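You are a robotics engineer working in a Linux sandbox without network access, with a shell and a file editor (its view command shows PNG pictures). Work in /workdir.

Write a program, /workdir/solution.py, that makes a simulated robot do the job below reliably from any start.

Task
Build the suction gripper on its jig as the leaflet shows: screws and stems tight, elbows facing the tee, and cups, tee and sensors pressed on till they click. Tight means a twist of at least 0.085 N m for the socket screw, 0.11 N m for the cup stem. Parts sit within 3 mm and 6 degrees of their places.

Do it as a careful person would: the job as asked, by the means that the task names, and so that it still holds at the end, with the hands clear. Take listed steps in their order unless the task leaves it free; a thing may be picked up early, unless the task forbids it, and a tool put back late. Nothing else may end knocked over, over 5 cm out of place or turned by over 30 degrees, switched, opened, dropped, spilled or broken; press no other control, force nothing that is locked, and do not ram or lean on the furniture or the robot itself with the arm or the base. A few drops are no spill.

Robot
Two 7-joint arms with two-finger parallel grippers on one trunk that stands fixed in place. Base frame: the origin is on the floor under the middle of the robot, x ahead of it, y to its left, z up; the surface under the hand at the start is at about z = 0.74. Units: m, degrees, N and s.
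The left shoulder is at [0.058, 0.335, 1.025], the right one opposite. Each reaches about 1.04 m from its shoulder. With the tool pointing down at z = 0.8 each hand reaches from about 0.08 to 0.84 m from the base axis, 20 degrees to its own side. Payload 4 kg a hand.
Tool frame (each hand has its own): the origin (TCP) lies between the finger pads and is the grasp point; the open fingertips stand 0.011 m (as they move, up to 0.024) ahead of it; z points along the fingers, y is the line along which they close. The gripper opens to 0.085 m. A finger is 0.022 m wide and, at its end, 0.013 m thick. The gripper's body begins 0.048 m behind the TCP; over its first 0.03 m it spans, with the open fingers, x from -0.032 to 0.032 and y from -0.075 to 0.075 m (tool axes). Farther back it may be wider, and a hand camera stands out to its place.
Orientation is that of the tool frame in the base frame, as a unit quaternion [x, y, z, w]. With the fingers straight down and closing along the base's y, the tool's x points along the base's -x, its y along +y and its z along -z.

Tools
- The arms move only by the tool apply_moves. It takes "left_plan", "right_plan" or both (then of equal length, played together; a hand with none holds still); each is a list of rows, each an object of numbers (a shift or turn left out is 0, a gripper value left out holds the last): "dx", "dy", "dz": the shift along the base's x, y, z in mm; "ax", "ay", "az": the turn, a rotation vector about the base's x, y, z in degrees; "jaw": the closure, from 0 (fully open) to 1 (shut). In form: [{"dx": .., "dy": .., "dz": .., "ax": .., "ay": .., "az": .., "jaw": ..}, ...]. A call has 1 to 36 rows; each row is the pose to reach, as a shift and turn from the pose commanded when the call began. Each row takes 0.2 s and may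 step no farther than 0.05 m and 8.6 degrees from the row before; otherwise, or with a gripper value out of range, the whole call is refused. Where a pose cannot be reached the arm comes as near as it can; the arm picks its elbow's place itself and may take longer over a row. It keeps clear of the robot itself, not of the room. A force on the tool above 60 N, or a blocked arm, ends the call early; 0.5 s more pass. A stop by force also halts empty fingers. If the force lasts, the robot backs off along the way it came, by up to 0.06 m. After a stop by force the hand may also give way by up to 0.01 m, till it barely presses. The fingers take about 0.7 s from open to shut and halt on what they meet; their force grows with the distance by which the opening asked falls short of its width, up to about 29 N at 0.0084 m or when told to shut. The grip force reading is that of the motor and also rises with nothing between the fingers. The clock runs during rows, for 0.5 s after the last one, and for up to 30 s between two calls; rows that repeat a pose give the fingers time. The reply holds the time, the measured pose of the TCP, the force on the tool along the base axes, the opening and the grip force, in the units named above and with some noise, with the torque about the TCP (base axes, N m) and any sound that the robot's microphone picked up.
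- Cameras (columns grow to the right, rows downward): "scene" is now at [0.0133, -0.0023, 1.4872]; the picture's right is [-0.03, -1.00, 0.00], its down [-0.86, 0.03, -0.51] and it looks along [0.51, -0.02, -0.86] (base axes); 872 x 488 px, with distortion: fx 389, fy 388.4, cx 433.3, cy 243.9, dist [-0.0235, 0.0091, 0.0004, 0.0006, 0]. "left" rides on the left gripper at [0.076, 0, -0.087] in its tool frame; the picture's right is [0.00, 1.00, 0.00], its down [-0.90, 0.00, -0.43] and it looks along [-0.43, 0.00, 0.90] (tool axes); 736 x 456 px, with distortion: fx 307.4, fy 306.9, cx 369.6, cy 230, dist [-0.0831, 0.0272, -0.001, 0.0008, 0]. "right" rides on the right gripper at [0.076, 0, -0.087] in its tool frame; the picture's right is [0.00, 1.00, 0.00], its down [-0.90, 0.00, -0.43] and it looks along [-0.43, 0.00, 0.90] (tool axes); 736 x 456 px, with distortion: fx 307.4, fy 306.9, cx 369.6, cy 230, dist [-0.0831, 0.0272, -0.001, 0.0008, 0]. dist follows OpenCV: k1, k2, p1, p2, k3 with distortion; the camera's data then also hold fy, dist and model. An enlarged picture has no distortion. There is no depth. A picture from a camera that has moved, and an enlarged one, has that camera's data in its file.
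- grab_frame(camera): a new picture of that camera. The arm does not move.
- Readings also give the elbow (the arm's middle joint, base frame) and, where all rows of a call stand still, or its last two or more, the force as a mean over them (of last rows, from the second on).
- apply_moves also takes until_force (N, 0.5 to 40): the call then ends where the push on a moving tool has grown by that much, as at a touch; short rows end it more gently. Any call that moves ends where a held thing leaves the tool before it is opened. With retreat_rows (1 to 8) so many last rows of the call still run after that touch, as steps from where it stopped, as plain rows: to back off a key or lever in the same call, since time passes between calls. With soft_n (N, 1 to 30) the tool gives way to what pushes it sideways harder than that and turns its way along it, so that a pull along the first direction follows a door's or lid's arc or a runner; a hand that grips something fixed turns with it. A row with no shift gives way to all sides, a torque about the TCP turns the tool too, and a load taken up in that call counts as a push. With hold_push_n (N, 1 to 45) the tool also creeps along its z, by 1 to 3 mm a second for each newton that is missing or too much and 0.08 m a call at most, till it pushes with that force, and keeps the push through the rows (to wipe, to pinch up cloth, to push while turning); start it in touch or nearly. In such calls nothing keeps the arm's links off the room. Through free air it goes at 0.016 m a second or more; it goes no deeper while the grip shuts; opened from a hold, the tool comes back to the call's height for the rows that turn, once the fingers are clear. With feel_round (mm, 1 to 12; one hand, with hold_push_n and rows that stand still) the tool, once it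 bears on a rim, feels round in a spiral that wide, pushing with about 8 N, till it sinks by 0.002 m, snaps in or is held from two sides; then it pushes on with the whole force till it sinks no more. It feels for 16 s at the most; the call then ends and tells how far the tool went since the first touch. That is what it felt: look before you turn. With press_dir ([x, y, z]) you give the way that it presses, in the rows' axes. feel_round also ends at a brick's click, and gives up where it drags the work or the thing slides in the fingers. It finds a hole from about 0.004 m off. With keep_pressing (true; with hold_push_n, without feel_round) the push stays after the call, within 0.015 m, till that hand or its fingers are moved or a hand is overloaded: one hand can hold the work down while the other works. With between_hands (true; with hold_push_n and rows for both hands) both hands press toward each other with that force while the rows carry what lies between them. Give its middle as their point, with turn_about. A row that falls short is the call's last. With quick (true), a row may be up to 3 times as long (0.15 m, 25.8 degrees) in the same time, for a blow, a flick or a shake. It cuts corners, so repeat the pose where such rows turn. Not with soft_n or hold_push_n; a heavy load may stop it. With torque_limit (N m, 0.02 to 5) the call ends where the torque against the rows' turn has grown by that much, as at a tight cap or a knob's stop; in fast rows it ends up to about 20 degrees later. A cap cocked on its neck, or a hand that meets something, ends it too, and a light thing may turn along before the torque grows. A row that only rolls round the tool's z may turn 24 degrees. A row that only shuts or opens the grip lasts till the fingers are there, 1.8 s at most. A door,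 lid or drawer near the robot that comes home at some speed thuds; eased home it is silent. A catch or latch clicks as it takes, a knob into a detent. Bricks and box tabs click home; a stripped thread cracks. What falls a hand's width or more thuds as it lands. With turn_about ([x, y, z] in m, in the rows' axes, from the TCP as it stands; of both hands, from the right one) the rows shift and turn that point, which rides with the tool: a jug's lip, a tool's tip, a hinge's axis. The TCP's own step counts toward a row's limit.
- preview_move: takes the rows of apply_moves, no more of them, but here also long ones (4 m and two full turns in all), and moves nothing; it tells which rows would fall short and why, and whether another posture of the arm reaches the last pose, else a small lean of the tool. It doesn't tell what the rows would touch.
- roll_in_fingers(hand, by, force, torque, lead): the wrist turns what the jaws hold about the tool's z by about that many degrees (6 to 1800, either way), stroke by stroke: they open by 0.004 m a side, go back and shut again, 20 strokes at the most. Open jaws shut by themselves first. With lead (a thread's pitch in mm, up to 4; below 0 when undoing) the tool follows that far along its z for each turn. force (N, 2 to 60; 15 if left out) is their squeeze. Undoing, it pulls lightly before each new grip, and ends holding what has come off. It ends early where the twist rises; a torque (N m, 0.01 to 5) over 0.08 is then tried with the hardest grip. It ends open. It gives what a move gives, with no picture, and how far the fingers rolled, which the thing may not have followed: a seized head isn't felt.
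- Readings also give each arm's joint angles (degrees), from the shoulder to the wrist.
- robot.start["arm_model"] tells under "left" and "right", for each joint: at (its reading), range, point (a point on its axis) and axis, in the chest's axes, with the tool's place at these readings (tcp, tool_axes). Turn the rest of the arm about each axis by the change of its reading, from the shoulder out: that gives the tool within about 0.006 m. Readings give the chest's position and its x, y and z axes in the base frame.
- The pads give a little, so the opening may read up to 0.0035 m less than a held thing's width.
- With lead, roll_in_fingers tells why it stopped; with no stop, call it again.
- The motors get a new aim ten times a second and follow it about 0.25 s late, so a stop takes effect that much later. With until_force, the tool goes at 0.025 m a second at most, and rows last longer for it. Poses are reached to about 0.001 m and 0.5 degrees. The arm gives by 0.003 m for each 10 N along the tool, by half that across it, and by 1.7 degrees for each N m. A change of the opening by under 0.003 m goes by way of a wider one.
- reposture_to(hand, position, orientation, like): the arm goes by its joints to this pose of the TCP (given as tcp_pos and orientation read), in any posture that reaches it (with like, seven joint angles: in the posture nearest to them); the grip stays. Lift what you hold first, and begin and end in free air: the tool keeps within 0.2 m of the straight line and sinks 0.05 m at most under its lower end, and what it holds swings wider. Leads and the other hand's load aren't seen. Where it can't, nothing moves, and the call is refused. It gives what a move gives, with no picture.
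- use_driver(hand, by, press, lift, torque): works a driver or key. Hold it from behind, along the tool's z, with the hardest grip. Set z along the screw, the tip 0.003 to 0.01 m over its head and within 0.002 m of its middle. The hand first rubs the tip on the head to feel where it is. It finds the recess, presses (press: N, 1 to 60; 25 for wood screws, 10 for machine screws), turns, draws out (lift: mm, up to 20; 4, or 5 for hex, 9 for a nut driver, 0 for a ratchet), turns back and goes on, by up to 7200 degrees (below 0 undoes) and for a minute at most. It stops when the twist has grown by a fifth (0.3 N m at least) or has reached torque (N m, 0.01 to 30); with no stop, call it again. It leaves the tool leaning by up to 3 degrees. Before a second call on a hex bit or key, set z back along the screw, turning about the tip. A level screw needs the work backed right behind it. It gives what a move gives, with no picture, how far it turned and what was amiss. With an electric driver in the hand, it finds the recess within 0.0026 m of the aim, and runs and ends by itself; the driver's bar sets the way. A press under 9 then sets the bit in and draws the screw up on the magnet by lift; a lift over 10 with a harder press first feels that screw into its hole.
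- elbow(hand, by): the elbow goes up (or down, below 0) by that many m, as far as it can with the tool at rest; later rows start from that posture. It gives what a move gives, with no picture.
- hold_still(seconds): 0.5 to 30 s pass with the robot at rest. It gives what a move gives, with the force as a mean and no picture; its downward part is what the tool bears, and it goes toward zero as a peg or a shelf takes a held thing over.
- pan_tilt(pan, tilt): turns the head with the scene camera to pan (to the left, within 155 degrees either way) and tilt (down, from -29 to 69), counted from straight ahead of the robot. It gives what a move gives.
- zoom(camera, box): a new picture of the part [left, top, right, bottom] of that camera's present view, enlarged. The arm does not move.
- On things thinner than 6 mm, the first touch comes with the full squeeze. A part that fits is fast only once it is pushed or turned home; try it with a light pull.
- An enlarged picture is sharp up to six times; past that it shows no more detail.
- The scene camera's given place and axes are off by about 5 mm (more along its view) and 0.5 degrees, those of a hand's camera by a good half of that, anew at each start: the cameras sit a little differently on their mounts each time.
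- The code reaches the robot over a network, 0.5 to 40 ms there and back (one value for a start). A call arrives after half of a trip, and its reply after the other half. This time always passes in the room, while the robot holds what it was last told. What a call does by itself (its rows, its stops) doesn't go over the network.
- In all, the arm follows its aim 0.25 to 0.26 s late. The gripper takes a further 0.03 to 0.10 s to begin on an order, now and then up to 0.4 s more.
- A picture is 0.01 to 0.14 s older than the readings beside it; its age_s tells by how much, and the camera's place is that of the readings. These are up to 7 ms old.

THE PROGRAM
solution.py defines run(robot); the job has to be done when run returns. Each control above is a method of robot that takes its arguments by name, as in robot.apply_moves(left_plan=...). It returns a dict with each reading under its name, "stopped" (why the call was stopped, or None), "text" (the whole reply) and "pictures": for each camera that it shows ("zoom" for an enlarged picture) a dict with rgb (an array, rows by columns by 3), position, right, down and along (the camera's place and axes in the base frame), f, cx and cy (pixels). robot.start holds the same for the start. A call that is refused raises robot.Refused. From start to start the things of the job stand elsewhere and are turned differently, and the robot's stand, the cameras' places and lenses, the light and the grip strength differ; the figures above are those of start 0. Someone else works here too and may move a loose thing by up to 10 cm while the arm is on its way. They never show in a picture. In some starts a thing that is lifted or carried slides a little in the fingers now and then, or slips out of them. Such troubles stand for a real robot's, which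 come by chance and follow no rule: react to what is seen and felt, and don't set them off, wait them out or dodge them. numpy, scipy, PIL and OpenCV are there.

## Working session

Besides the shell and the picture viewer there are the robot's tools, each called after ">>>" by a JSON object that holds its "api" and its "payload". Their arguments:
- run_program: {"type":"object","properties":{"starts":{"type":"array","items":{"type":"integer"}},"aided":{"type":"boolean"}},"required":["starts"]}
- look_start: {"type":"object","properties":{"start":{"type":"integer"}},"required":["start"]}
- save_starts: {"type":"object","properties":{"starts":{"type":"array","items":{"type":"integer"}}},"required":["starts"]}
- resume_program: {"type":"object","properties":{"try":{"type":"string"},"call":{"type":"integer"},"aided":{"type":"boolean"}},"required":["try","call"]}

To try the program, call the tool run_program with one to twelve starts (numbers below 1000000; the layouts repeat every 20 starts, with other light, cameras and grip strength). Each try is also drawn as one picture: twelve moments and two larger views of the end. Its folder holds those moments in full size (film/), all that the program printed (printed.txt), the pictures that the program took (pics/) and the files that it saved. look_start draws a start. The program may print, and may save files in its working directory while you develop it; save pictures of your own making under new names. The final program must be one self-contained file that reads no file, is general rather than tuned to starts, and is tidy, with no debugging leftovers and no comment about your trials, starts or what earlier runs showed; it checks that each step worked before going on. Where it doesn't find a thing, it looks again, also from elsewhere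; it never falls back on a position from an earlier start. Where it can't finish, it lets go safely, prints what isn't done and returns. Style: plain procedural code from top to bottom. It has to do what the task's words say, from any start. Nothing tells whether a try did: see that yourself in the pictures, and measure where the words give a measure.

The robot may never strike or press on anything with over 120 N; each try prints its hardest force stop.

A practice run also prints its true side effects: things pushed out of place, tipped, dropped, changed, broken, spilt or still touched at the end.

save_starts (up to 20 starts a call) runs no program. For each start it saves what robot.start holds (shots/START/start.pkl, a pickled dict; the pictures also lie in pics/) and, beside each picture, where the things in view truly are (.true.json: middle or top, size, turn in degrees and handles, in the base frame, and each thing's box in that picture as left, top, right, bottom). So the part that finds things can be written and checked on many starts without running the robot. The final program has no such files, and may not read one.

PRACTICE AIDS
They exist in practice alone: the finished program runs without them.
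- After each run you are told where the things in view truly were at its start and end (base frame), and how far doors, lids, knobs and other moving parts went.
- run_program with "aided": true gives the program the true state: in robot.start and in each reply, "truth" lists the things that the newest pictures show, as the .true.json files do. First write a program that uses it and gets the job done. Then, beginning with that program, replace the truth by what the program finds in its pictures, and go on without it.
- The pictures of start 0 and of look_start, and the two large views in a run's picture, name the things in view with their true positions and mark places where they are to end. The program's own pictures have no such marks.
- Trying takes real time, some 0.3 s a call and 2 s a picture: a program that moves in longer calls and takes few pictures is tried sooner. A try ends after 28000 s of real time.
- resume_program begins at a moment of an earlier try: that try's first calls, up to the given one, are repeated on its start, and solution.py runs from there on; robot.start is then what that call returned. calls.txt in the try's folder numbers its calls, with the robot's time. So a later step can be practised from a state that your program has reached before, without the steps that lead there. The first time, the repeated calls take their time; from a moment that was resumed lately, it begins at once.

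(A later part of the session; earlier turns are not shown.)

```bash
cd /workdir; cat src/e_survey.py src/f_grips.py
```

```text
# ---------------------------------------------------------------- finding the things

# How well a part has to fit its pictures, from 0 to 2.
POSSIBLE, LIKELY, SURE = 0.8, 1.05, 1.3


def overview():
    """Enlarged pictures of the whole work area from the head, with both arms out of the way."""
    for hand in HANDS:
        park(hand)
    return [photo("scene", point, 330) for point in STATE["views"]]


def work_area(step):
    ticks = np.meshgrid(np.arange(-215, 300, step), np.arange(-440, 480, step), [0.0])
    return np.array(ticks).reshape(3, -1).T + STATE["views"][1]


def size_of(kind):
    return norm(np.ptp(SHAPES[kind]["corners"], axis=0))


def search_step(kind):
    return 4.0 if size_of(kind) > 75 else 2.5


def centred(kind, frame):
    """The part's shape about its middle, and the pose of that middle."""
    centre = pose(*middle(SHAPES[kind]))
    return placed(SHAPES[kind], inv(centre)), frame @ centre


def fitted_part(pictures, kind, frame, slack, screen, reach=2.0):
    shape, guess = centred(kind, frame)
    seen, share = fitted(pictures, shape, guess, slack, screen, reach)
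    return seen @ inv(guess) @ frame, share


def pixels_from(marks):
    return cv2.distanceTransform((~marks).astype(np.uint8), cv2.DIST_L2, 3)


def known_marks(picture):
    """The pixels that known things take up: the edges of the big flat ones, and all of the others and of the hands."""
    eye, marks = picture["camera"][:3, 3], np.zeros(picture["rgb"].shape[:2], np.uint8)
    screen, wholes = joined(*BODIES.values()), []
    for name, body in BODIES.items():
        if name in ("jig", "tray", "rest", "block", "bar"):
            pixels = project(picture, outline(body, np.eye(4), eye, screen, 1500)[:, :3])
            marks[tuple(pixels[within(picture, pixels, 0)].astype(int).T[::-1])] = 1
        else:
            wholes.append(body["corners"])
    for hand in HANDS:
        pieces = carried(measured(hand), gripper(WIDE)["corners"]).reshape(-1, 8, 3)
        wholes += list(pieces[:8] if hand == picture["source"] else pieces)
    for corners in wholes:
        cv2.fillConvexPoly(marks, cv2.convexHull(project(picture, corners).astype(np.int32)), 1)
    return marks > 0


def unexplained(picture, point):
    """The picture with its edge field blanked at the things that are known, and a map of what is left."""
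    free = pixels_from(known_marks(picture)) > 2.5 * pixels_per_mm(picture, point)
    return dict(picture, field=edge_field(picture) * free[..., None], free=free)


def colours_of(kind):
    return set(SHAPES[kind]["skin"][:, 6]) - {PLAIN}


def novelty(picture, kind, point):
    """For each pixel, how much there is round it of the part's colours and of edges that do not all run one way."""
    blur = functools.partial(cv2.GaussianBlur, ksize=(0, 0), sigmaX=pixels_per_mm(picture, point) * size_of(kind) / 4)
    field = picture["field"] * np.clip((norm(picture["field"], axis=2, keepdims=True) - 0.45) / 0.3, 0, 1)
    result = blur(norm(field, axis=2)) - norm(blur(field), axis=2) + 0.2 * (kind == "bar")
    for colour in colours_of(kind):
        share = blur(colour_map(picture, colour) * picture["free"])
        result *= 3 * share if kind == "bar" else 0.3 + np.minimum(10 * share, 1)
    return result


def spots(kind, pictures, points, least, before=None):
    """The places near these points where the pictures show something unknown like that part, the likeliest first."""
    places, centre = free_places(kind, points) + (0, 0, 6), points.mean(0)
    planes, scores = joined(*BODIES.values())["planes"], np.zeros(len(places))
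    for i, picture in enumerate(pictures):
        merit = novelty(unexplained(picture, centre), kind, centre) - (novelty(before[i], kind, centre) if before else 0)
        scores = np.maximum(scores, ndimage.map_coordinates(merit, project(picture, places).T[::-1], order=1))
    found = []
    while scores.max() > least and len(found) < 6:
        best = places[scores.argmax()]
        shown = in_sight(best[None] + (0, 0, 4), pictures[0]["camera"][:3, 3], planes)[0]
        scores[norm(places - best, axis=1) < (15 + size_of(kind) / 2 if shown else 6)] = 0
        found += [best] * int(shown)
    return found


def find_fixture(name, picture, centre, yaws, radius, step):
    guesses = [pose(*centre[:2], TABLE, yaw) for yaw in yaws]
    frame, _ = best_match(picture, SHAPES[name], guesses, grid(radius, step), step)
    frame, share = fitted([picture], SHAPES[name], frame, (2 * step, 2 * step, 0, 0, 0, 4), reach=step)
    put(name, frame)
    return share > 0.3


def measure_fixture(name, hand):
    """Looks at the jig or the tray from close by."""
    frame = THINGS[name]
    travel(hand, downward(*frame[:2, 3] + (15, 0), TRAVEL - 30, 0), WIDE)
    picture = photo(hand, frame[:3, 3], 300)
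    screen = hiding(picture, frame[:3, 3], [name])
    frame, _ = best_match(picture, SHAPES[name], [nudged(frame, turn=(0, 0, a)) for a in (-2, 0, 2)], grid(30, 2), 2, screen)
    frame, share = fitted([picture], SHAPES[name], frame, (3, 3, 0, 0, 0, 2), screen)
    put(name, frame)
    return share > 0.4


def find_loose_part(name, pictures):
    """Looks for a part that stands upright on the mat, or for the bar on its rest, and notes the likeliest one."""
    kind, found = kind_of(name), [(0.2, None)]
    shape, step = SHAPES[kind], search_step(kind)
    guesses = ways_to_rest(kind, [(0, 0)], np.degrees(2.6 * step / size_of(kind)))
    places = free_places(kind, work_area(step))
    places = places[places[:, 2] == TABLE + 16 * (kind == "bar")]
    outward = [abs(project(picture, places) / picture["rgb"].shape[1::-1] - 0.5).max(1) for picture in pictures]
    for i, picture in enumerate(pictures):
        shifts = places[(np.argmin(outward, axis=0) == i) & (outward[i] < 0.5)]
        centre, screen = shifts.mean(0), hiding(picture, shifts.mean(0), radius=400)
        for colour in sorted(colours_of(kind))[:1]:
            apart = pixels_from(colour_map(picture, colour) > 0.3) / pixels_per_mm(picture, centre)
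            shifts = shifts[ndimage.map_coordinates(apart, project(picture, shifts + (0, 0, 5)).T[::-1], order=0) < 12]
        if len(shifts):
            scores = searched(unexplained(picture, centre), shape, guesses, shifts, step, screen)
            for frame, score in peaks(scores, guesses, shifts, 8 * step, 10):
                shown = in_sight(carried(frame, shape["corners"]), picture["camera"][:3, 3], screen["planes"])
                if score > 0.15 and shown.mean() > 0.4:
                    frame, share = fitted_part([picture], kind, frame, (6, 6, 0, 0, 0, 8), screen, 1.5 * step)
                    found.append((score * share, frame))
    frame = max(found, key=lambda pair: pair[0])[1]
    if frame is not None:
        put(name, frame)
        if name == "bar":
            put("rest", at_height(frame, TABLE))


def survey():
    """Sets up the cameras and finds all things. Tells whether the jig and the tray were found."""
    for hand in HANDS:
        park(hand)
        set_opening(hand, WIDE)
        calibrate(hand)
    MOUNTS["scene"] = np.eye(4)
    wide, near = photo("scene"), photo("scene", (450, 0, TABLE), 620)
    if not find_fixture("jig", near, (450, 0), range(60, 121, 5), 260, 6):
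        return False
    if not find_fixture("tray", near, THINGS["jig"][:2, 3] + (40, 230), range(-44, 45, 4), 150, 6):
        return False
    STATE["views"] = [THINGS["jig"][:3, 3] + (55, y, 0) for y in (-270, 0, 270)]
    pictures = overview()
    rough = THINGS["jig"][:3, 3] + THINGS["tray"][:3, 3]
    if not (measure_fixture("tray", "left") and measure_fixture("jig", "left")):
        return False

    centre = pose(*(THINGS["jig"][:3, 3] + THINGS["tray"][:3, 3]) / 2)
    known = placed(joined(BODIES["jig"], BODIES["tray"]), inv(centre))
    seen, _ = fitted([near, *pictures], known, pose(*rough / 2), (10, 10, 8, 0.5, 0.5, 0.7), reach=6)
    MOUNTS["scene"] = centre @ inv(seen)
    for picture in (wide, *pictures):
        picture["camera"] = MOUNTS["scene"] @ picture["camera"]

    note_assembly(THINGS["jig"])
    find_fixture("leaflet", wide, THINGS["jig"][:2, 3] + (270, 0), range(-30, 31, 3), 220, 8)
    put("neighbour", pose(*THINGS["jig"][:3, 3]))
    for name, slot in TRAY_SLOTS.items():
        put(name, THINGS["tray"] @ pose(*slot))
    for name in LOOSE:
        find_loose_part(name, pictures)
    STATE["overview"] = [unexplained(picture, STATE["views"][1]) for picture in pictures]
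    return True


def matched(picture, kind, frame, radius, turns, screen):
    """Finds the part within that radius and those turns of a pose. Gives its pose, and how well it fits from 0 to 2."""
    shape, guess = centred(kind, frame)
    guesses = [nudged(guess, turn=(0, 0, angle)) for angle in turns]
    seen, score = best_match(picture, shape, guesses, grid(radius, 1), 1, screen)
    seen, share = fitted([picture], shape, seen, (2, 2, 0, 0, 0, 8), screen, 1.5)
    return seen @ inv(guess) @ frame, score + min(share, 2 * score)


def look(hand, name):
    """Measures a part from close by, near where it was thought to be. Tells whether it is there, unless hidden."""
    kind, centre = kind_of(name), BODIES[name]["centre"]
    picture = photo(hand, centre, min(size_of(kind) + 50, 190))
    screen = hiding(picture, centre, [name])
    if in_sight(BODIES[name]["corners"], picture["camera"][:3, 3], screen["planes"]).mean() < 0.25:
        return True
    span = 0 if kind in ROUND and lean(THINGS[name]) < 10 else 30 if kind == "stem" else 12
    turns = np.linspace(-span, span, 1 + 2 * int(span * size_of(kind) / 250))
    frame, fit = matched(picture, kind, THINGS[name], 14, turns, screen)
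    if fit > 0.75:
        put(name, frame)
    return fit > 0.75


def viewpoints(point):
    """Pairs of a hand and a pose from which its camera sees the place, from one side after another."""
    hand = "left" if point[1] > THINGS["jig"][1, 3] - 60 else "right"
    for yaw in (0, 90, 180, 45, 135, -90, -135):
        goal = downward(*point[:2], TRAVEL - 25, yaw * SIDE[hand]) @ pose(x=55)
        eye = carried(goal, MOUNTS[hand][:3, 3])
        if (posture(hand, goal) is not None and clearance(gripper(WIDE), goal) > 10
                and in_sight(np.array([point]), eye, others(point, 150)["planes"])[0]):
            yield hand, goal


def agreement(pictures, kind, frame, share, screen):
    """How well the pictures bear out the part at this pose, from 0 to 2."""
    corners = carried(frame, SHAPES[kind]["corners"])
    weights = [(in_sight(corners, picture["camera"][:3, 3], screen["planes"])
                & within(picture, project(picture, corners))).mean() + 0.01 for picture in pictures]
    scores = [best_match(picture, SHAPES[kind], [frame], grid(1.5, 0.75), 1, screen)[1] for picture in pictures]
    score = np.average(scores, weights=weights)
    return (score + min(share, 2 * score)) * min(max(weights) / 0.6, 1)


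def recognised(kind, pictures, point, radius, movable):
    """The part's likeliest pose near the point, flat or else propped against something, and how well it fits."""
    step, screen, part = search_step(kind) * 0.8, others(point, 150, movable), PARTS[kind]
    shifts, found = free_places(kind, point + grid(radius, step)), [(0.0, None)]
    for attitudes, turn, handicap in (([(0, 0), *part.fallen], 2.6, 0), (part.propped, 4, 0.1)):
        if len(shifts) == 0 or max(fit for fit, _ in found) > SURE:
            break
        guesses = ways_to_rest(kind, attitudes, min(np.degrees(turn * step / size_of(kind)), 20))
        scores = sum(searched(picture, SHAPES[kind], guesses, shifts, step, screen) for picture in pictures)
        for guess, _ in peaks(scores, guesses, shifts, 3 * step, 6):
            level = fitted_part(pictures, kind, guess, (4, 4, 0, 0, 0, 8), screen, 1.5 * step)
            free = fitted_part(pictures, kind, guess, (4, 4, 3, 10, 10, 10), screen, 2 * step)
            for (frame, share), more in ((level, 0), (free, 0.1 - handicap)):
                if clearance(SHAPES[kind], frame, ["tray", *movable]) > -2.5:
                    found.append((agreement(pictures, kind, frame, share, screen) - handicap - more, frame))
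    return max(found, key=lambda pair: pair[0])


def examine(name, point):
    """Looks at a place from two sides. Gives how well the part fits there, and its pose."""
    kind, pictures = kind_of(name), []
    radius = 18 + size_of(kind) / 5
    for hand, goal in itertools.islice(viewpoints(point), 2):
        travel(hand, goal, WIDE)
        pictures.append(photo(hand, point, size_of(kind) + 2 * radius + 10))
    movable = [other for other in LOOSE if other not in BUILT and size_of(kind) > 75]
    return recognised(kind, pictures, point, radius, movable) if pictures else (0.0, None)


def spots_from_hand(kind, point, sides, least):
    for hand, goal in itertools.islice(viewpoints(np.array([*point[:2], TABLE + 150])), *sides):
        travel(hand, goal, WIDE)
        point = np.array([*point[:2], TABLE + 20])
        yield from spots(kind, [photo(hand, point, 300)], point + grid(150, 3), least)


def rounds_of_leads(kind, last):
    """Places at which a part that has gone may be, in rounds: near where it was last, from the head, and all over."""
    yield spots_from_hand(kind, last, [1], 0.05)
    pictures = overview()
    yield spots(kind, pictures, work_area(3), 0.02, STATE["overview"])
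    yield spots_from_hand(kind, THINGS["jig"][:3, 3], [3], 0.04)
    yield spots(kind, pictures, work_area(3), 0.02)
    yield spots_from_hand(kind, last, [1, 4], 0.015)
    for point in sorted(work_area(200) + (90, 60, 0), key=lambda point: norm(point - last)):
        yield spots_from_hand(kind, point, [1], 0.04)


def search(name):
    """Looks for a part that is not where it was, and notes its pose. Tells whether it was found.

    A loose part that was thought to be in the same place must have been pushed off, and is forgotten.
    """
    kind, tried, best = kind_of(name), [], (0.0, None)
    for count, leads in enumerate(rounds_of_leads(kind, LAST_SEEN.get(name, THINGS["jig"][:3, 3]))):
        for point in leads:
            if all(norm(point - other) > 12 for other in tried):
                tried.append(point)
                best = max(best, examine(name, point), key=lambda pair: pair[0])
            if best[0] > LIKELY:
                break
        if best[0] > (LIKELY if count < 4 else POSSIBLE):
            put(name, best[1])
            for other in [other for other in LOOSE if other in THINGS and other not in (name, *BUILT)]:
                if distance(SHAPES[kind], THINGS[name], BODIES[other]) < -2.5:
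                    forget(other)
            return True
    return False


# ---------------------------------------------------------------- choosing a grip

# use: what is to be done with the part once it is lifted; spare: how much wider the fingers are on their way to it.
Grip = collections.namedtuple("Grip", "use hand pose width spare")
AMPLE = 4.5
TILTS = range(-60, 61, 15)


def room(shape, frame, without=()):
    """How much room the shape has at this pose, leaving aside a surface just under it."""
    if clearance(shape, frame, without, 1.0) < 0.3:
        return 0.0
    return clearance(shape, nudged(frame, (0, 0, 4)), without, AMPLE)


def roomiest(options, measure):
    """From pairs of a cost and an option: the cheapest option with ample room, or else the roomiest, or None."""
    best, most = None, 0.5
    for _, option in sorted(options, key=lambda pair: pair[0]):
        space = measure(option)
        if space > most + 0.3:
            best, most = option, space
        if most > AMPLE - 0.4:
            break
    return best


def wrist_cost(hand, angles, threading):
    """Favours the middle of the wrist's range, or for starting a thread the end from which it has a long turn."""
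    return 0.3 * abs(SIDE[hand] * angles[6] - (-120 if threading else 20))


def placing(hand, name, held, width):
    """The best way for the part to sit in this hand at its seat, as its turn about its own axis; None without one."""
    kind, options = kind_of(name), []
    seat = seat_of(name, THREADS[kind].length if kind in THREADS else 0)
    for turn in range(0, 360, PARTS[kind].period):
        goal = seat @ pose(yaw=turn) @ inv(held)
        angles = posture(hand, goal, 20)
        if angles is not None:
            crosswise = 0 if kind in THREADS else 40 * abs(goal[:3, 1] @ seat[:3, 0])
            options.append((wrist_cost(hand, angles, kind in THREADS) + crosswise, turn))
    return roomiest(options, lambda turn: room(gripper(round(width) + 8), seat @ pose(yaw=turn) @ inv(held), [name]))


def hold_at(name, ends, slant=0.25):
    """For fingertips at this pose: the tool's pose and the part's width between the pads; None if they get no hold.

    The part may be wider at the rims of the pads than within them by slant at the most.
    """
    x, y, z = carried(inv(ends), BODIES[name]["edges"][:, :3]).T
    touched, firm = y[(abs(x) < 11) & (z < 0)], y[(abs(x) < 9.5) & (z < -1.2)]
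    if len(firm) and np.ptp(touched) - np.ptp(firm) < slant and 5 < np.ptp(touched) < 68:
        return ends @ pose(0, (touched.max() + touched.min()) / 2, -tip(np.ptp(touched))), np.ptp(touched)
    return None


def holds_from_top(name):
    """The holds with which the part can be built in, each with its cost."""
    part = PARTS[kind_of(name)]
    for closing in range(0, 360, part.closings):
        for aside in (0,) if kind_of(name) in THREADS else (0, -5, 5):
            ends = THINGS[name] @ pose(z=part.grip, yaw=closing, pitch=180) @ pose(x=aside)
            yield 15 * abs(aside), hold_at(name, ends)


def reaches(name, point, directions, tilts=(0,), asides=(0,), shortfalls=(0,)):
    """Poses of the fingertips round a point of the part, as deep as its support allows or less, each with its cost."""
    floor = BODIES[name]["corners"][:, 2].min() + 0.5
    for across in directions:
        ahead = unit(across * across[2] - (0, 0, 1))
        level = np.vstack([np.c_[np.cross(across, ahead), across, ahead, point], (0, 0, 0, 1)])
        for tilt, aside, short in itertools.product(tilts, asides, shortfalls):
            ends = level @ pose(pitch=tilt) @ pose(x=aside)
            bite = min((ends[2, 3] - 11 * abs(ends[2, 0]) - 18 * abs(ends[2, 1]) - floor) / -ends[2, 2], 7.0) - short
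            if bite > -1:
                yield 0.4 * abs(tilt) + 3 * min(abs(aside), 12) + 100 * abs(across[2]) - 4 * bite, ends @ pose(z=bite)


def closing_directions(name):
    """The directions across or along the part that are nearly level, each also made quite level."""
    own = [*around(12 if kind_of(name) in ROUND else 4, 1, 0), (0, 0, 1), (0, 0, -1)] @ THINGS[name][:3, :3].T
    found = []
    for direction in (*unit(own[abs(own[:, 2]) < 0.8] * (1, 1, 0)), *own[abs(own[:, 2]) < 0.45]):
        if all(angle_between(direction, other) > 9 for other in found):
            found.append(direction)
    return found


def holds_for_hand_over(name):
    """Holds across the foot of a lying pin, which leave its top free for the other hand."""
    point = carried(THINGS[name], (0, 0, PARTS[kind_of(name)].grip - 15))
    across = unit(np.cross(THINGS[name][:3, 2], (0, 0, 1)))
    return [(cost, hold_at(name, ends)) for cost, ends in reaches(name, point, (across, -across))]


LAYING = np.array([pose(pitch=180 + pitch) @ pose(roll=roll) for pitch in range(-50, 51, 5) for roll in (0, -25, 25)])


def laying(kind, held, width):
    """How to lean the tool so that a pin is put down flat, or another part upright; and a cost for what is wanting."""
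    ups = LAYING[:, 2, :3].T
    wanting = abs(np.degrees(np.arccos(np.clip(held[:3, 2] @ ups, -1, 1))) - 90 * (kind in PINS))
    fall = (carried(held, SHAPES[kind]["corners"]) @ ups).min(0) - (gripper(round(width))["corners"] @ ups).min(0)
    costs = 2 * np.maximum(wanting, 15) + 0.1 * wanting + 5 * np.maximum(fall, 0) + 10 * (1 + ups[2]) + 30 * abs(ups[1])
    return LAYING[costs.argmin()], costs.min()


def holds_to_set_down(name):
    """Square holds on the part however it lies, the cheaper the better it can be put down with them."""
    kind = kind_of(name)
    asides = (0, -45, 45, -85, 85) if kind == "bar" else (0, -4, 4, -8, 8)
    for cost, ends in reaches(name, BODIES[name]["centre"], closing_directions(name), TILTS, asides, (0, 2, 4)):
        hold = hold_at(name, ends)
        if hold:
            endwise = 50 * abs(ends[:3, 1] @ THINGS[name][:3, 2])
            yield cost + endwise + laying(kind, inv(hold[0]) @ THINGS[name], hold[1])[1], hold


def rough_holds(name):
    """Holds from any side for a part in a corner, which will turn between the pads as they shut."""
    centre, axis = BODIES[name]["centre"], THINGS[name][:3, 2]
    for along in (0, -0.22, 0.22):
        point = centre + along * size_of(kind_of(name)) * axis
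        for cost, ends in reaches(name, point, around(24, 1, 0), TILTS, (0, -8, 8)):
            if carried(inv(ends), point)[2] < -1.2:
                yield cost + 80 * abs(along) + 80 * abs(ends[:3, 1] @ axis), hold_at(name, ends, 4)


def room_for(name, grip):
    """How much room the hand has for this grip, on its way there and, if it builds the part in, at the seat."""
    hand_open, space = gripper(round(grip.width + grip.spare)), AMPLE
    way = [grip.pose @ pose(z=-back) for back in (0, 35, 70)]
    for frame in (*way, nudged(way[-1], (0, 0, 50))):
        space = min(space, room(hand_open, frame, [name]))
        if not space:
            return 0.0
    if grip.use == "build in" and placing(grip.hand, name, inv(grip.pose) @ THINGS[name], grip.width) is None:
        return 0.0
    if posture(grip.hand, way[-1]) is None or posture(grip.hand, aloft(grip.hand, way[-1])) is None:
        return 0.0
    return min(space, room(gripper(round(grip.width)), grip.pose, [name]))


def failed_twice(frame, tried):
    return sum(norm((grip.pose - frame)[:3, 3]) < 25 and norm(turn_between(grip.pose, frame)) < 20 for grip in tried) > 1


def choose_grip(name, tried):
    """The best grip on the part as it lies, or None. Grips like two of those tried before are left out."""
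    kind, tilt = kind_of(name), lean(THINGS[name])
    uses = [("build in", holds_from_top)] * int(tilt < 40)
    uses += [("hand over", holds_for_hand_over)] * int(kind in PINS and abs(tilt - 90) < 13)
    for use, holds in (*uses, ("set down", holds_to_set_down), ("set down", rough_holds)):
        options = []
        for (cost, hold), hand in itertools.product(holds(name), HANDS):
            angles = posture(hand, hold[0], 15) if hold and not failed_twice(hold[0], tried) else None
            if angles is not None:
                cost += wrist_cost(hand, angles, use == "build in" and kind in THREADS)
                cost += 0.5 * max(SIDE[hand] * (THINGS["jig"][1, 3] - 40 - hold[0][1, 3]), 0)
                options += [(cost + extra, Grip(use, hand, *hold, spare)) for spare, extra in ((14, 0), (7, 60))]
        grip = roomiest(options, lambda grip: room_for(name, grip))
        if grip:
            return grip
    return None
```

```bash
cd /workdir; cat src/g_handling.py
```

```text
# ---------------------------------------------------------------- picking up and carrying

# The part in the fingers: its name, the hand, its pose in the tool's frame and its width between the pads.
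LOAD = {}


def holding():
    hand = LOAD["hand"]
    return opening(hand) > max(LOAD["width"] - 4, 2.5) and reading(hand, "gripper_force") > 8


def load_pose():
    return tool(LOAD["hand"]) @ LOAD["pose"]


def load_shape():
    return joined(gripper(round(LOAD["width"])), placed(SHAPES[kind_of(LOAD["name"])], LOAD["pose"]))


def load_screen(picture):
    """What hides the scene from the camera of the hand that holds the part."""
    return placed(joined(fingers(picture["opening"]), placed(SHAPES[kind_of(LOAD["name"])], LOAD["pose"])), picture["tool"])


def close_on(hand, width, less=4):
    """Shuts the fingers, and tells whether they met something of that width, or by so much less."""
    return max(width - less, 2.5) < set_opening(hand, 0) < width + 3


def withdraw(hand, width, back=None):
    """Opens the fingers and draws the tool back along its own axis."""
    set_opening(hand, min(width, WIDE))
    glide(hand, AIMS[hand][0] @ pose(z=-(back or (70 if lean(tool(hand)) < 170 else 35))))


def pick(name, grip):
    """Looks at the part and grips it. Tells whether it is between the fingers."""
    hand, before = grip.hand, THINGS[name]
    far, near = grip.pose @ pose(z=-70), grip.pose @ pose(z=-35)
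    if not travel(hand, far, grip.width + grip.spare):
        return False
    glide(hand, near)
    if not look(hand, name):
        forget(name)
        glide(hand, far)
        return False
    goal = THINGS[name] @ inv(before) @ grip.pose
    if norm(goal[:3, 3] - grip.pose[:3, 3]) > 6 or norm(turn_between(grip.pose, goal)) > 10:
        glide(hand, far)
        return False
    glide(hand, goal @ pose(z=-30))
    goal = goal if grip.use == "build in" else nudged(goal, (0, 0, -0.5))
    glide(hand, goal, step=5, until_force=6)
    if not (arrived(hand, goal) and close_on(hand, grip.width, 70 if grip.use == "set down" else 4)):
        forget(name)
        withdraw(hand, grip.width + grip.spare)
        return False
    held = inv(goal) @ THINGS[name]
    held = nudged(held, ((inv(tool(hand)) @ THINGS[name])[:3, 3] - held[:3, 3]) * (1, 0, 1))
    LOAD.update(name=name, hand=hand, pose=held, prior=held, width=min(grip.width, opening(hand) + 2.5))
    forget(name)
    return True


def lift(hand):
    """Takes the gripped part gently off its support."""
    start = AIMS[hand][0]
    way = (0, 0, 14) if lean(start) > 170 else 60 * unit(np.array([0, 0, 0.2]) - start[:3, 2])
    glide(hand, nudged(start, way), step=4, until_force=15)


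def clear_height(shape, frame):
    """The lowest height, from the pose's own upward, at which the shape passes over all things."""
    z = frame[2, 3] + max(TABLE + 24 - carried(frame, shape["corners"])[:, 2].min(), 0)
    while z < TRAVEL + 40:
        space = clearance(shape, at_height(frame, z), enough=8)
        if space >= 8:
            break
        z += max(8 - space, 5)
    return z


def carry(goal):
    """Takes the held part to a pose of the tool, over the things on the way. Tells whether it got there."""
    hand, shape = LOAD["hand"], load_shape()
    for _ in range(3):
        angles = posture(hand, goal)
        if angles is None or not holding():
            return False
        start = AIMS[hand][0]
        spin = SIDE[hand] * (reading(hand, "joint angles") - angles)[[4, 6]].sum()
        way = [start] + route(start, goal, 20, spin)
        heights = [clear_height(shape, at_height(frame, min(start[2, 3], goal[2, 3]))) for frame in way]
        heights = ndimage.maximum_filter1d(heights, 3, mode="nearest")
        heights = [max(heights - 25 * abs(np.arange(len(way)) - i)) for i in range(len(way))]
        way = [at_height(frame, z) for frame, z in zip(way, heights)]
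        way[-1] = at_height(goal, max(heights[-1], goal[2, 3]))
        follow(hand, route(start, way[0], 20) + way[:-1] + route(way[-2], way[-1]) + route(way[-1], goal, 20))
        if arrived(hand, goal):
            return holding()
    return False


def contact():
    """Where the pads touch the held part, in the tool's frame, and how long that contact is along the fingers."""
    points = carried(LOAD["prior"], SHAPES[kind_of(LOAD["name"])]["edges"][:, :3])
    points = points[points[:, 2] < tip(LOAD["width"])]
    depths = points[abs(points[:, 1]) > abs(points[:, 1]).max() - 0.3, 2]
    return pose(z=depths.mean()), np.ptp(depths)


def measure_load(picture):
    """Finds from its hand's picture how the part sits in the fingers, where it may have tipped, slid or swung."""
    pads, length = contact()
    to_load, least = inv(pads) @ LOAD["prior"], 0.0
    shape = placed(SHAPES[kind_of(LOAD["name"])], to_load)
    view, screen = dict(picture, camera=MOUNTS[LOAD["hand"]]), fingers(picture["opening"])
    shifts = np.array([(x, 0, z) for x in np.arange(-3.2, 3.3, 0.8) for z in np.arange(-4.8, 16, 0.8)])
    unlikely = 0.01 * shifts[:, 0] ** 2 + np.minimum(0.02 * shifts[:, 2] ** 2, 0.1)
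    tips, tipping = ((-4, 0, 4), 7) if length < 2 else ([0], 1)
    for swings in ([0], range(-30, 31, 3)):
        guesses = [nudged(pads, turn=(a, b, 0)) for a in tips for b in swings]
        guess, _ = best_of(searched(view, shape, guesses, shifts, 0.8, screen) - unlikely[:, None], guesses, shifts)
        prior = guess if least or abs(guess[2, 3] - pads[2, 3]) > 2.5 else pads
        seen, share = fitted([view], shape, guess, (1.4, 0.25, 0.45, tipping, 1.2, 3), screen, 1.5, prior)
        if share >= least:
            LOAD.update(pose=seen @ to_load, prior=prior @ to_load)
        if share > 0.55:
            return
        least = share + 0.2


def set_down():
    """Puts the held part on a free place of the mat, upright if it can, or flat if it is a pin."""
    name, hand, shape = LOAD["name"], LOAD["hand"], load_shape()
    kind, options = kind_of(name), []
    leaning, _ = laying(kind, LOAD["pose"], LOAD["width"])
    reach = size_of(kind) / 2 + 35
    for x, y, turn in itertools.product(range(-50, 131, 45), range(-300, 301, 50), (0, 45, -45, 90, -90, 180)):
        goal = pose(*THINGS["jig"][:2, 3] + (x, y), 0, tool_yaw(tool(hand)) + turn) @ leaning
        goal = nudged(goal, (0, 0, TABLE + 1 - carried(goal, shape["corners"])[:, 2].min()))
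        options.append((norm(goal[:3, 3] - tool(hand)[:3, 3]) + abs(turn), goal))
    spot = turned((reach, 1), (reach, 30), step=4)
    goal = roomiest(options, lambda goal: posture(hand, goal, 20) is not None
                    and room(spot, pose(*(goal @ LOAD["pose"])[:2, 3], TABLE)) > 4
                    and min(room(shape, goal), room(shape, goal @ pose(z=-70))))
    if goal is not None and carry(nudged(goal, (0, 0, 10))):
        glide(hand, nudged(goal, (0, 0, -1.5)), step=1.5, until_force=3)
    point = carried(load_pose(), middle(SHAPES[kind]))
    withdraw(hand, LOAD["width"] + 16)
    return examine(name, np.array([*point[:2], TABLE + 8]), 30)


def pushes(name):
    """Strokes of the shut fingers that push the part into the open: first and last pose, each pair with its cost."""
    centre, corners = BODIES[name]["centre"], BODIES[name]["corners"]
    planes, sky = others(centre, 250, [name])["planes"], np.vstack([around(16, 150, z) for z in (40, 90, 200, 500)])
    for way in around(12, 1, 0):
        end = centre + 35 * way
        if not in_sight(end[None], centre, planes)[0]:
            continue
        openness = in_sight(end + sky, end, planes).mean()
        for yaw, pitch, roll in itertools.product(range(0, 360, 30), (0, -15, 15, -35, 35, -55, 55), (0, -25, 25)):
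            frame = pose(yaw=yaw, pitch=180 + pitch) @ pose(roll=roll)
            ends = carried(frame, rectangle(11, -14, 14, tip(0)))
            ends = ends[ends[:, 2] < ends[:, 2].min() + 3]
            frame = nudged(frame, (*(centre - ends.mean(0))[:2], corners[:, 2].min() + 1.5 - ends[:, 2].min()))
            touch = nudged(frame, -way * (max((centre - corners) @ way) + max((ends - ends.mean(0)) @ way)))
            yield 0.3 * abs(pitch) + 0.5 * abs(roll) - 200 * openness, (nudged(touch, -8 * way), nudged(touch, 30 * way))


def room_to_push(name, hand, first, last):
    far = first @ pose(z=-70)
    way = [(first, []), (last, [name]), *((frame, []) for frame in (first @ pose(z=-35), far, nudged(far, (0, 0, 50))))]
    way += [(frame, [name]) for frame in (*route(first, last, 14), last @ pose(z=-35), last @ pose(z=-70))]
    if all(room(gripper(0), *station) > 1.5 for station in way):
        return AMPLE * all(posture(hand, frame, 12) is not None for frame in (first, last, far, aloft(hand, far)))
    return 0.0


def push_out(name):
    """Pushes a part that offers no grip out of its corner, and forgets its place."""
    options = [(cost - 0.1 * SIDE[hand] * stroke[0][1, 3], (hand, *stroke))
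               for cost, stroke in pushes(name) for hand in HANDS]
    best = roomiest(options, lambda option: room_to_push(name, *option))
    forget(name)
    if best and travel(best[0], best[1] @ pose(z=-70), 0):
        hand, first, last = best
        glide(hand, first, step=5, until_force=6)
        if arrived(hand, first):
            glide(hand, last, step=3, until_force=8)
        glide(hand, AIMS[hand][0] @ pose(z=-70))


def top_width(name):
    edges = SHAPES[kind_of(name)]["edges"]
    return np.ptp(edges[edges[:, 2] > PARTS[kind_of(name)].grip, 1])


def room_to_meet(give, take):
    giver, hand_open = LOAD["hand"], gripper(30)
    take = give @ LOAD["pose"] @ take
    if posture(giver, give, 15) is None or posture(OTHER[giver], take, 15) is None:
        return 0.0
    return min(clearance(load_shape(), give), clearance(hand_open, take), clearance(hand_open, take @ pose(z=-60))) - 7.5


def meeting(name):
    """Poses at which the pin can pass to the other hand: the giver's, and the taker's in the pin's frame."""
    part, options = PARTS[kind_of(name)], []
    gripped = 0 if name == "tee" else heading(LOAD["pose"][1, :3])
    for x, y, z in itertools.product((40, 100, -10), (-190, -240, -140), range(90, 200, 20)):
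        pin = pose(*THINGS["jig"][:3, 3] + (x, y, z), roll=45 * SIDE[LOAD["hand"]])
        give = min((pin @ pose(yaw=spin) @ inv(LOAD["pose"]) for spin in range(0, 360, 5)), key=lambda frame: frame[2, 2])
        for closing in range(0, 360, max(part.closings, 90)):
            take = pose(z=part.grip, yaw=gripped + closing, pitch=180) @ pose(z=-tip(top_width(name)))
            options.append((z + 0.1 * abs(x - 40) + 0.1 * abs(y + 190), (give, take)))
    return roomiest(options, lambda poses: room_to_meet(*poses))


def hand_over():
    """Passes a pin that is held across its foot to the other hand, which takes it by its top."""
    name, giver, taker = LOAD["name"], LOAD["hand"], OTHER[LOAD["hand"]]
    plan, width = meeting(name), top_width(name)
    if not plan or not carry(plan[0]):
        return False
    goal = load_pose() @ plan[1]
    swing(taker, aloft(taker, goal @ pose(z=-120)))
    glide(taker, goal @ pose(z=-120), goal @ pose(z=-35), width=width + 14)
    if holding():
        glide(taker, goal, step=4, until_force=6)
    if not (holding() and arrived(taker, goal) and close_on(taker, width)):
        withdraw(taker, width + 14, 120)
        park(taker)
        return False
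    withdraw(giver, LOAD["width"] + 12, 120)
    park(giver)
    LOAD.update(hand=taker, pose=inv(plan[1]), prior=inv(plan[1]), width=width)
    return True
```

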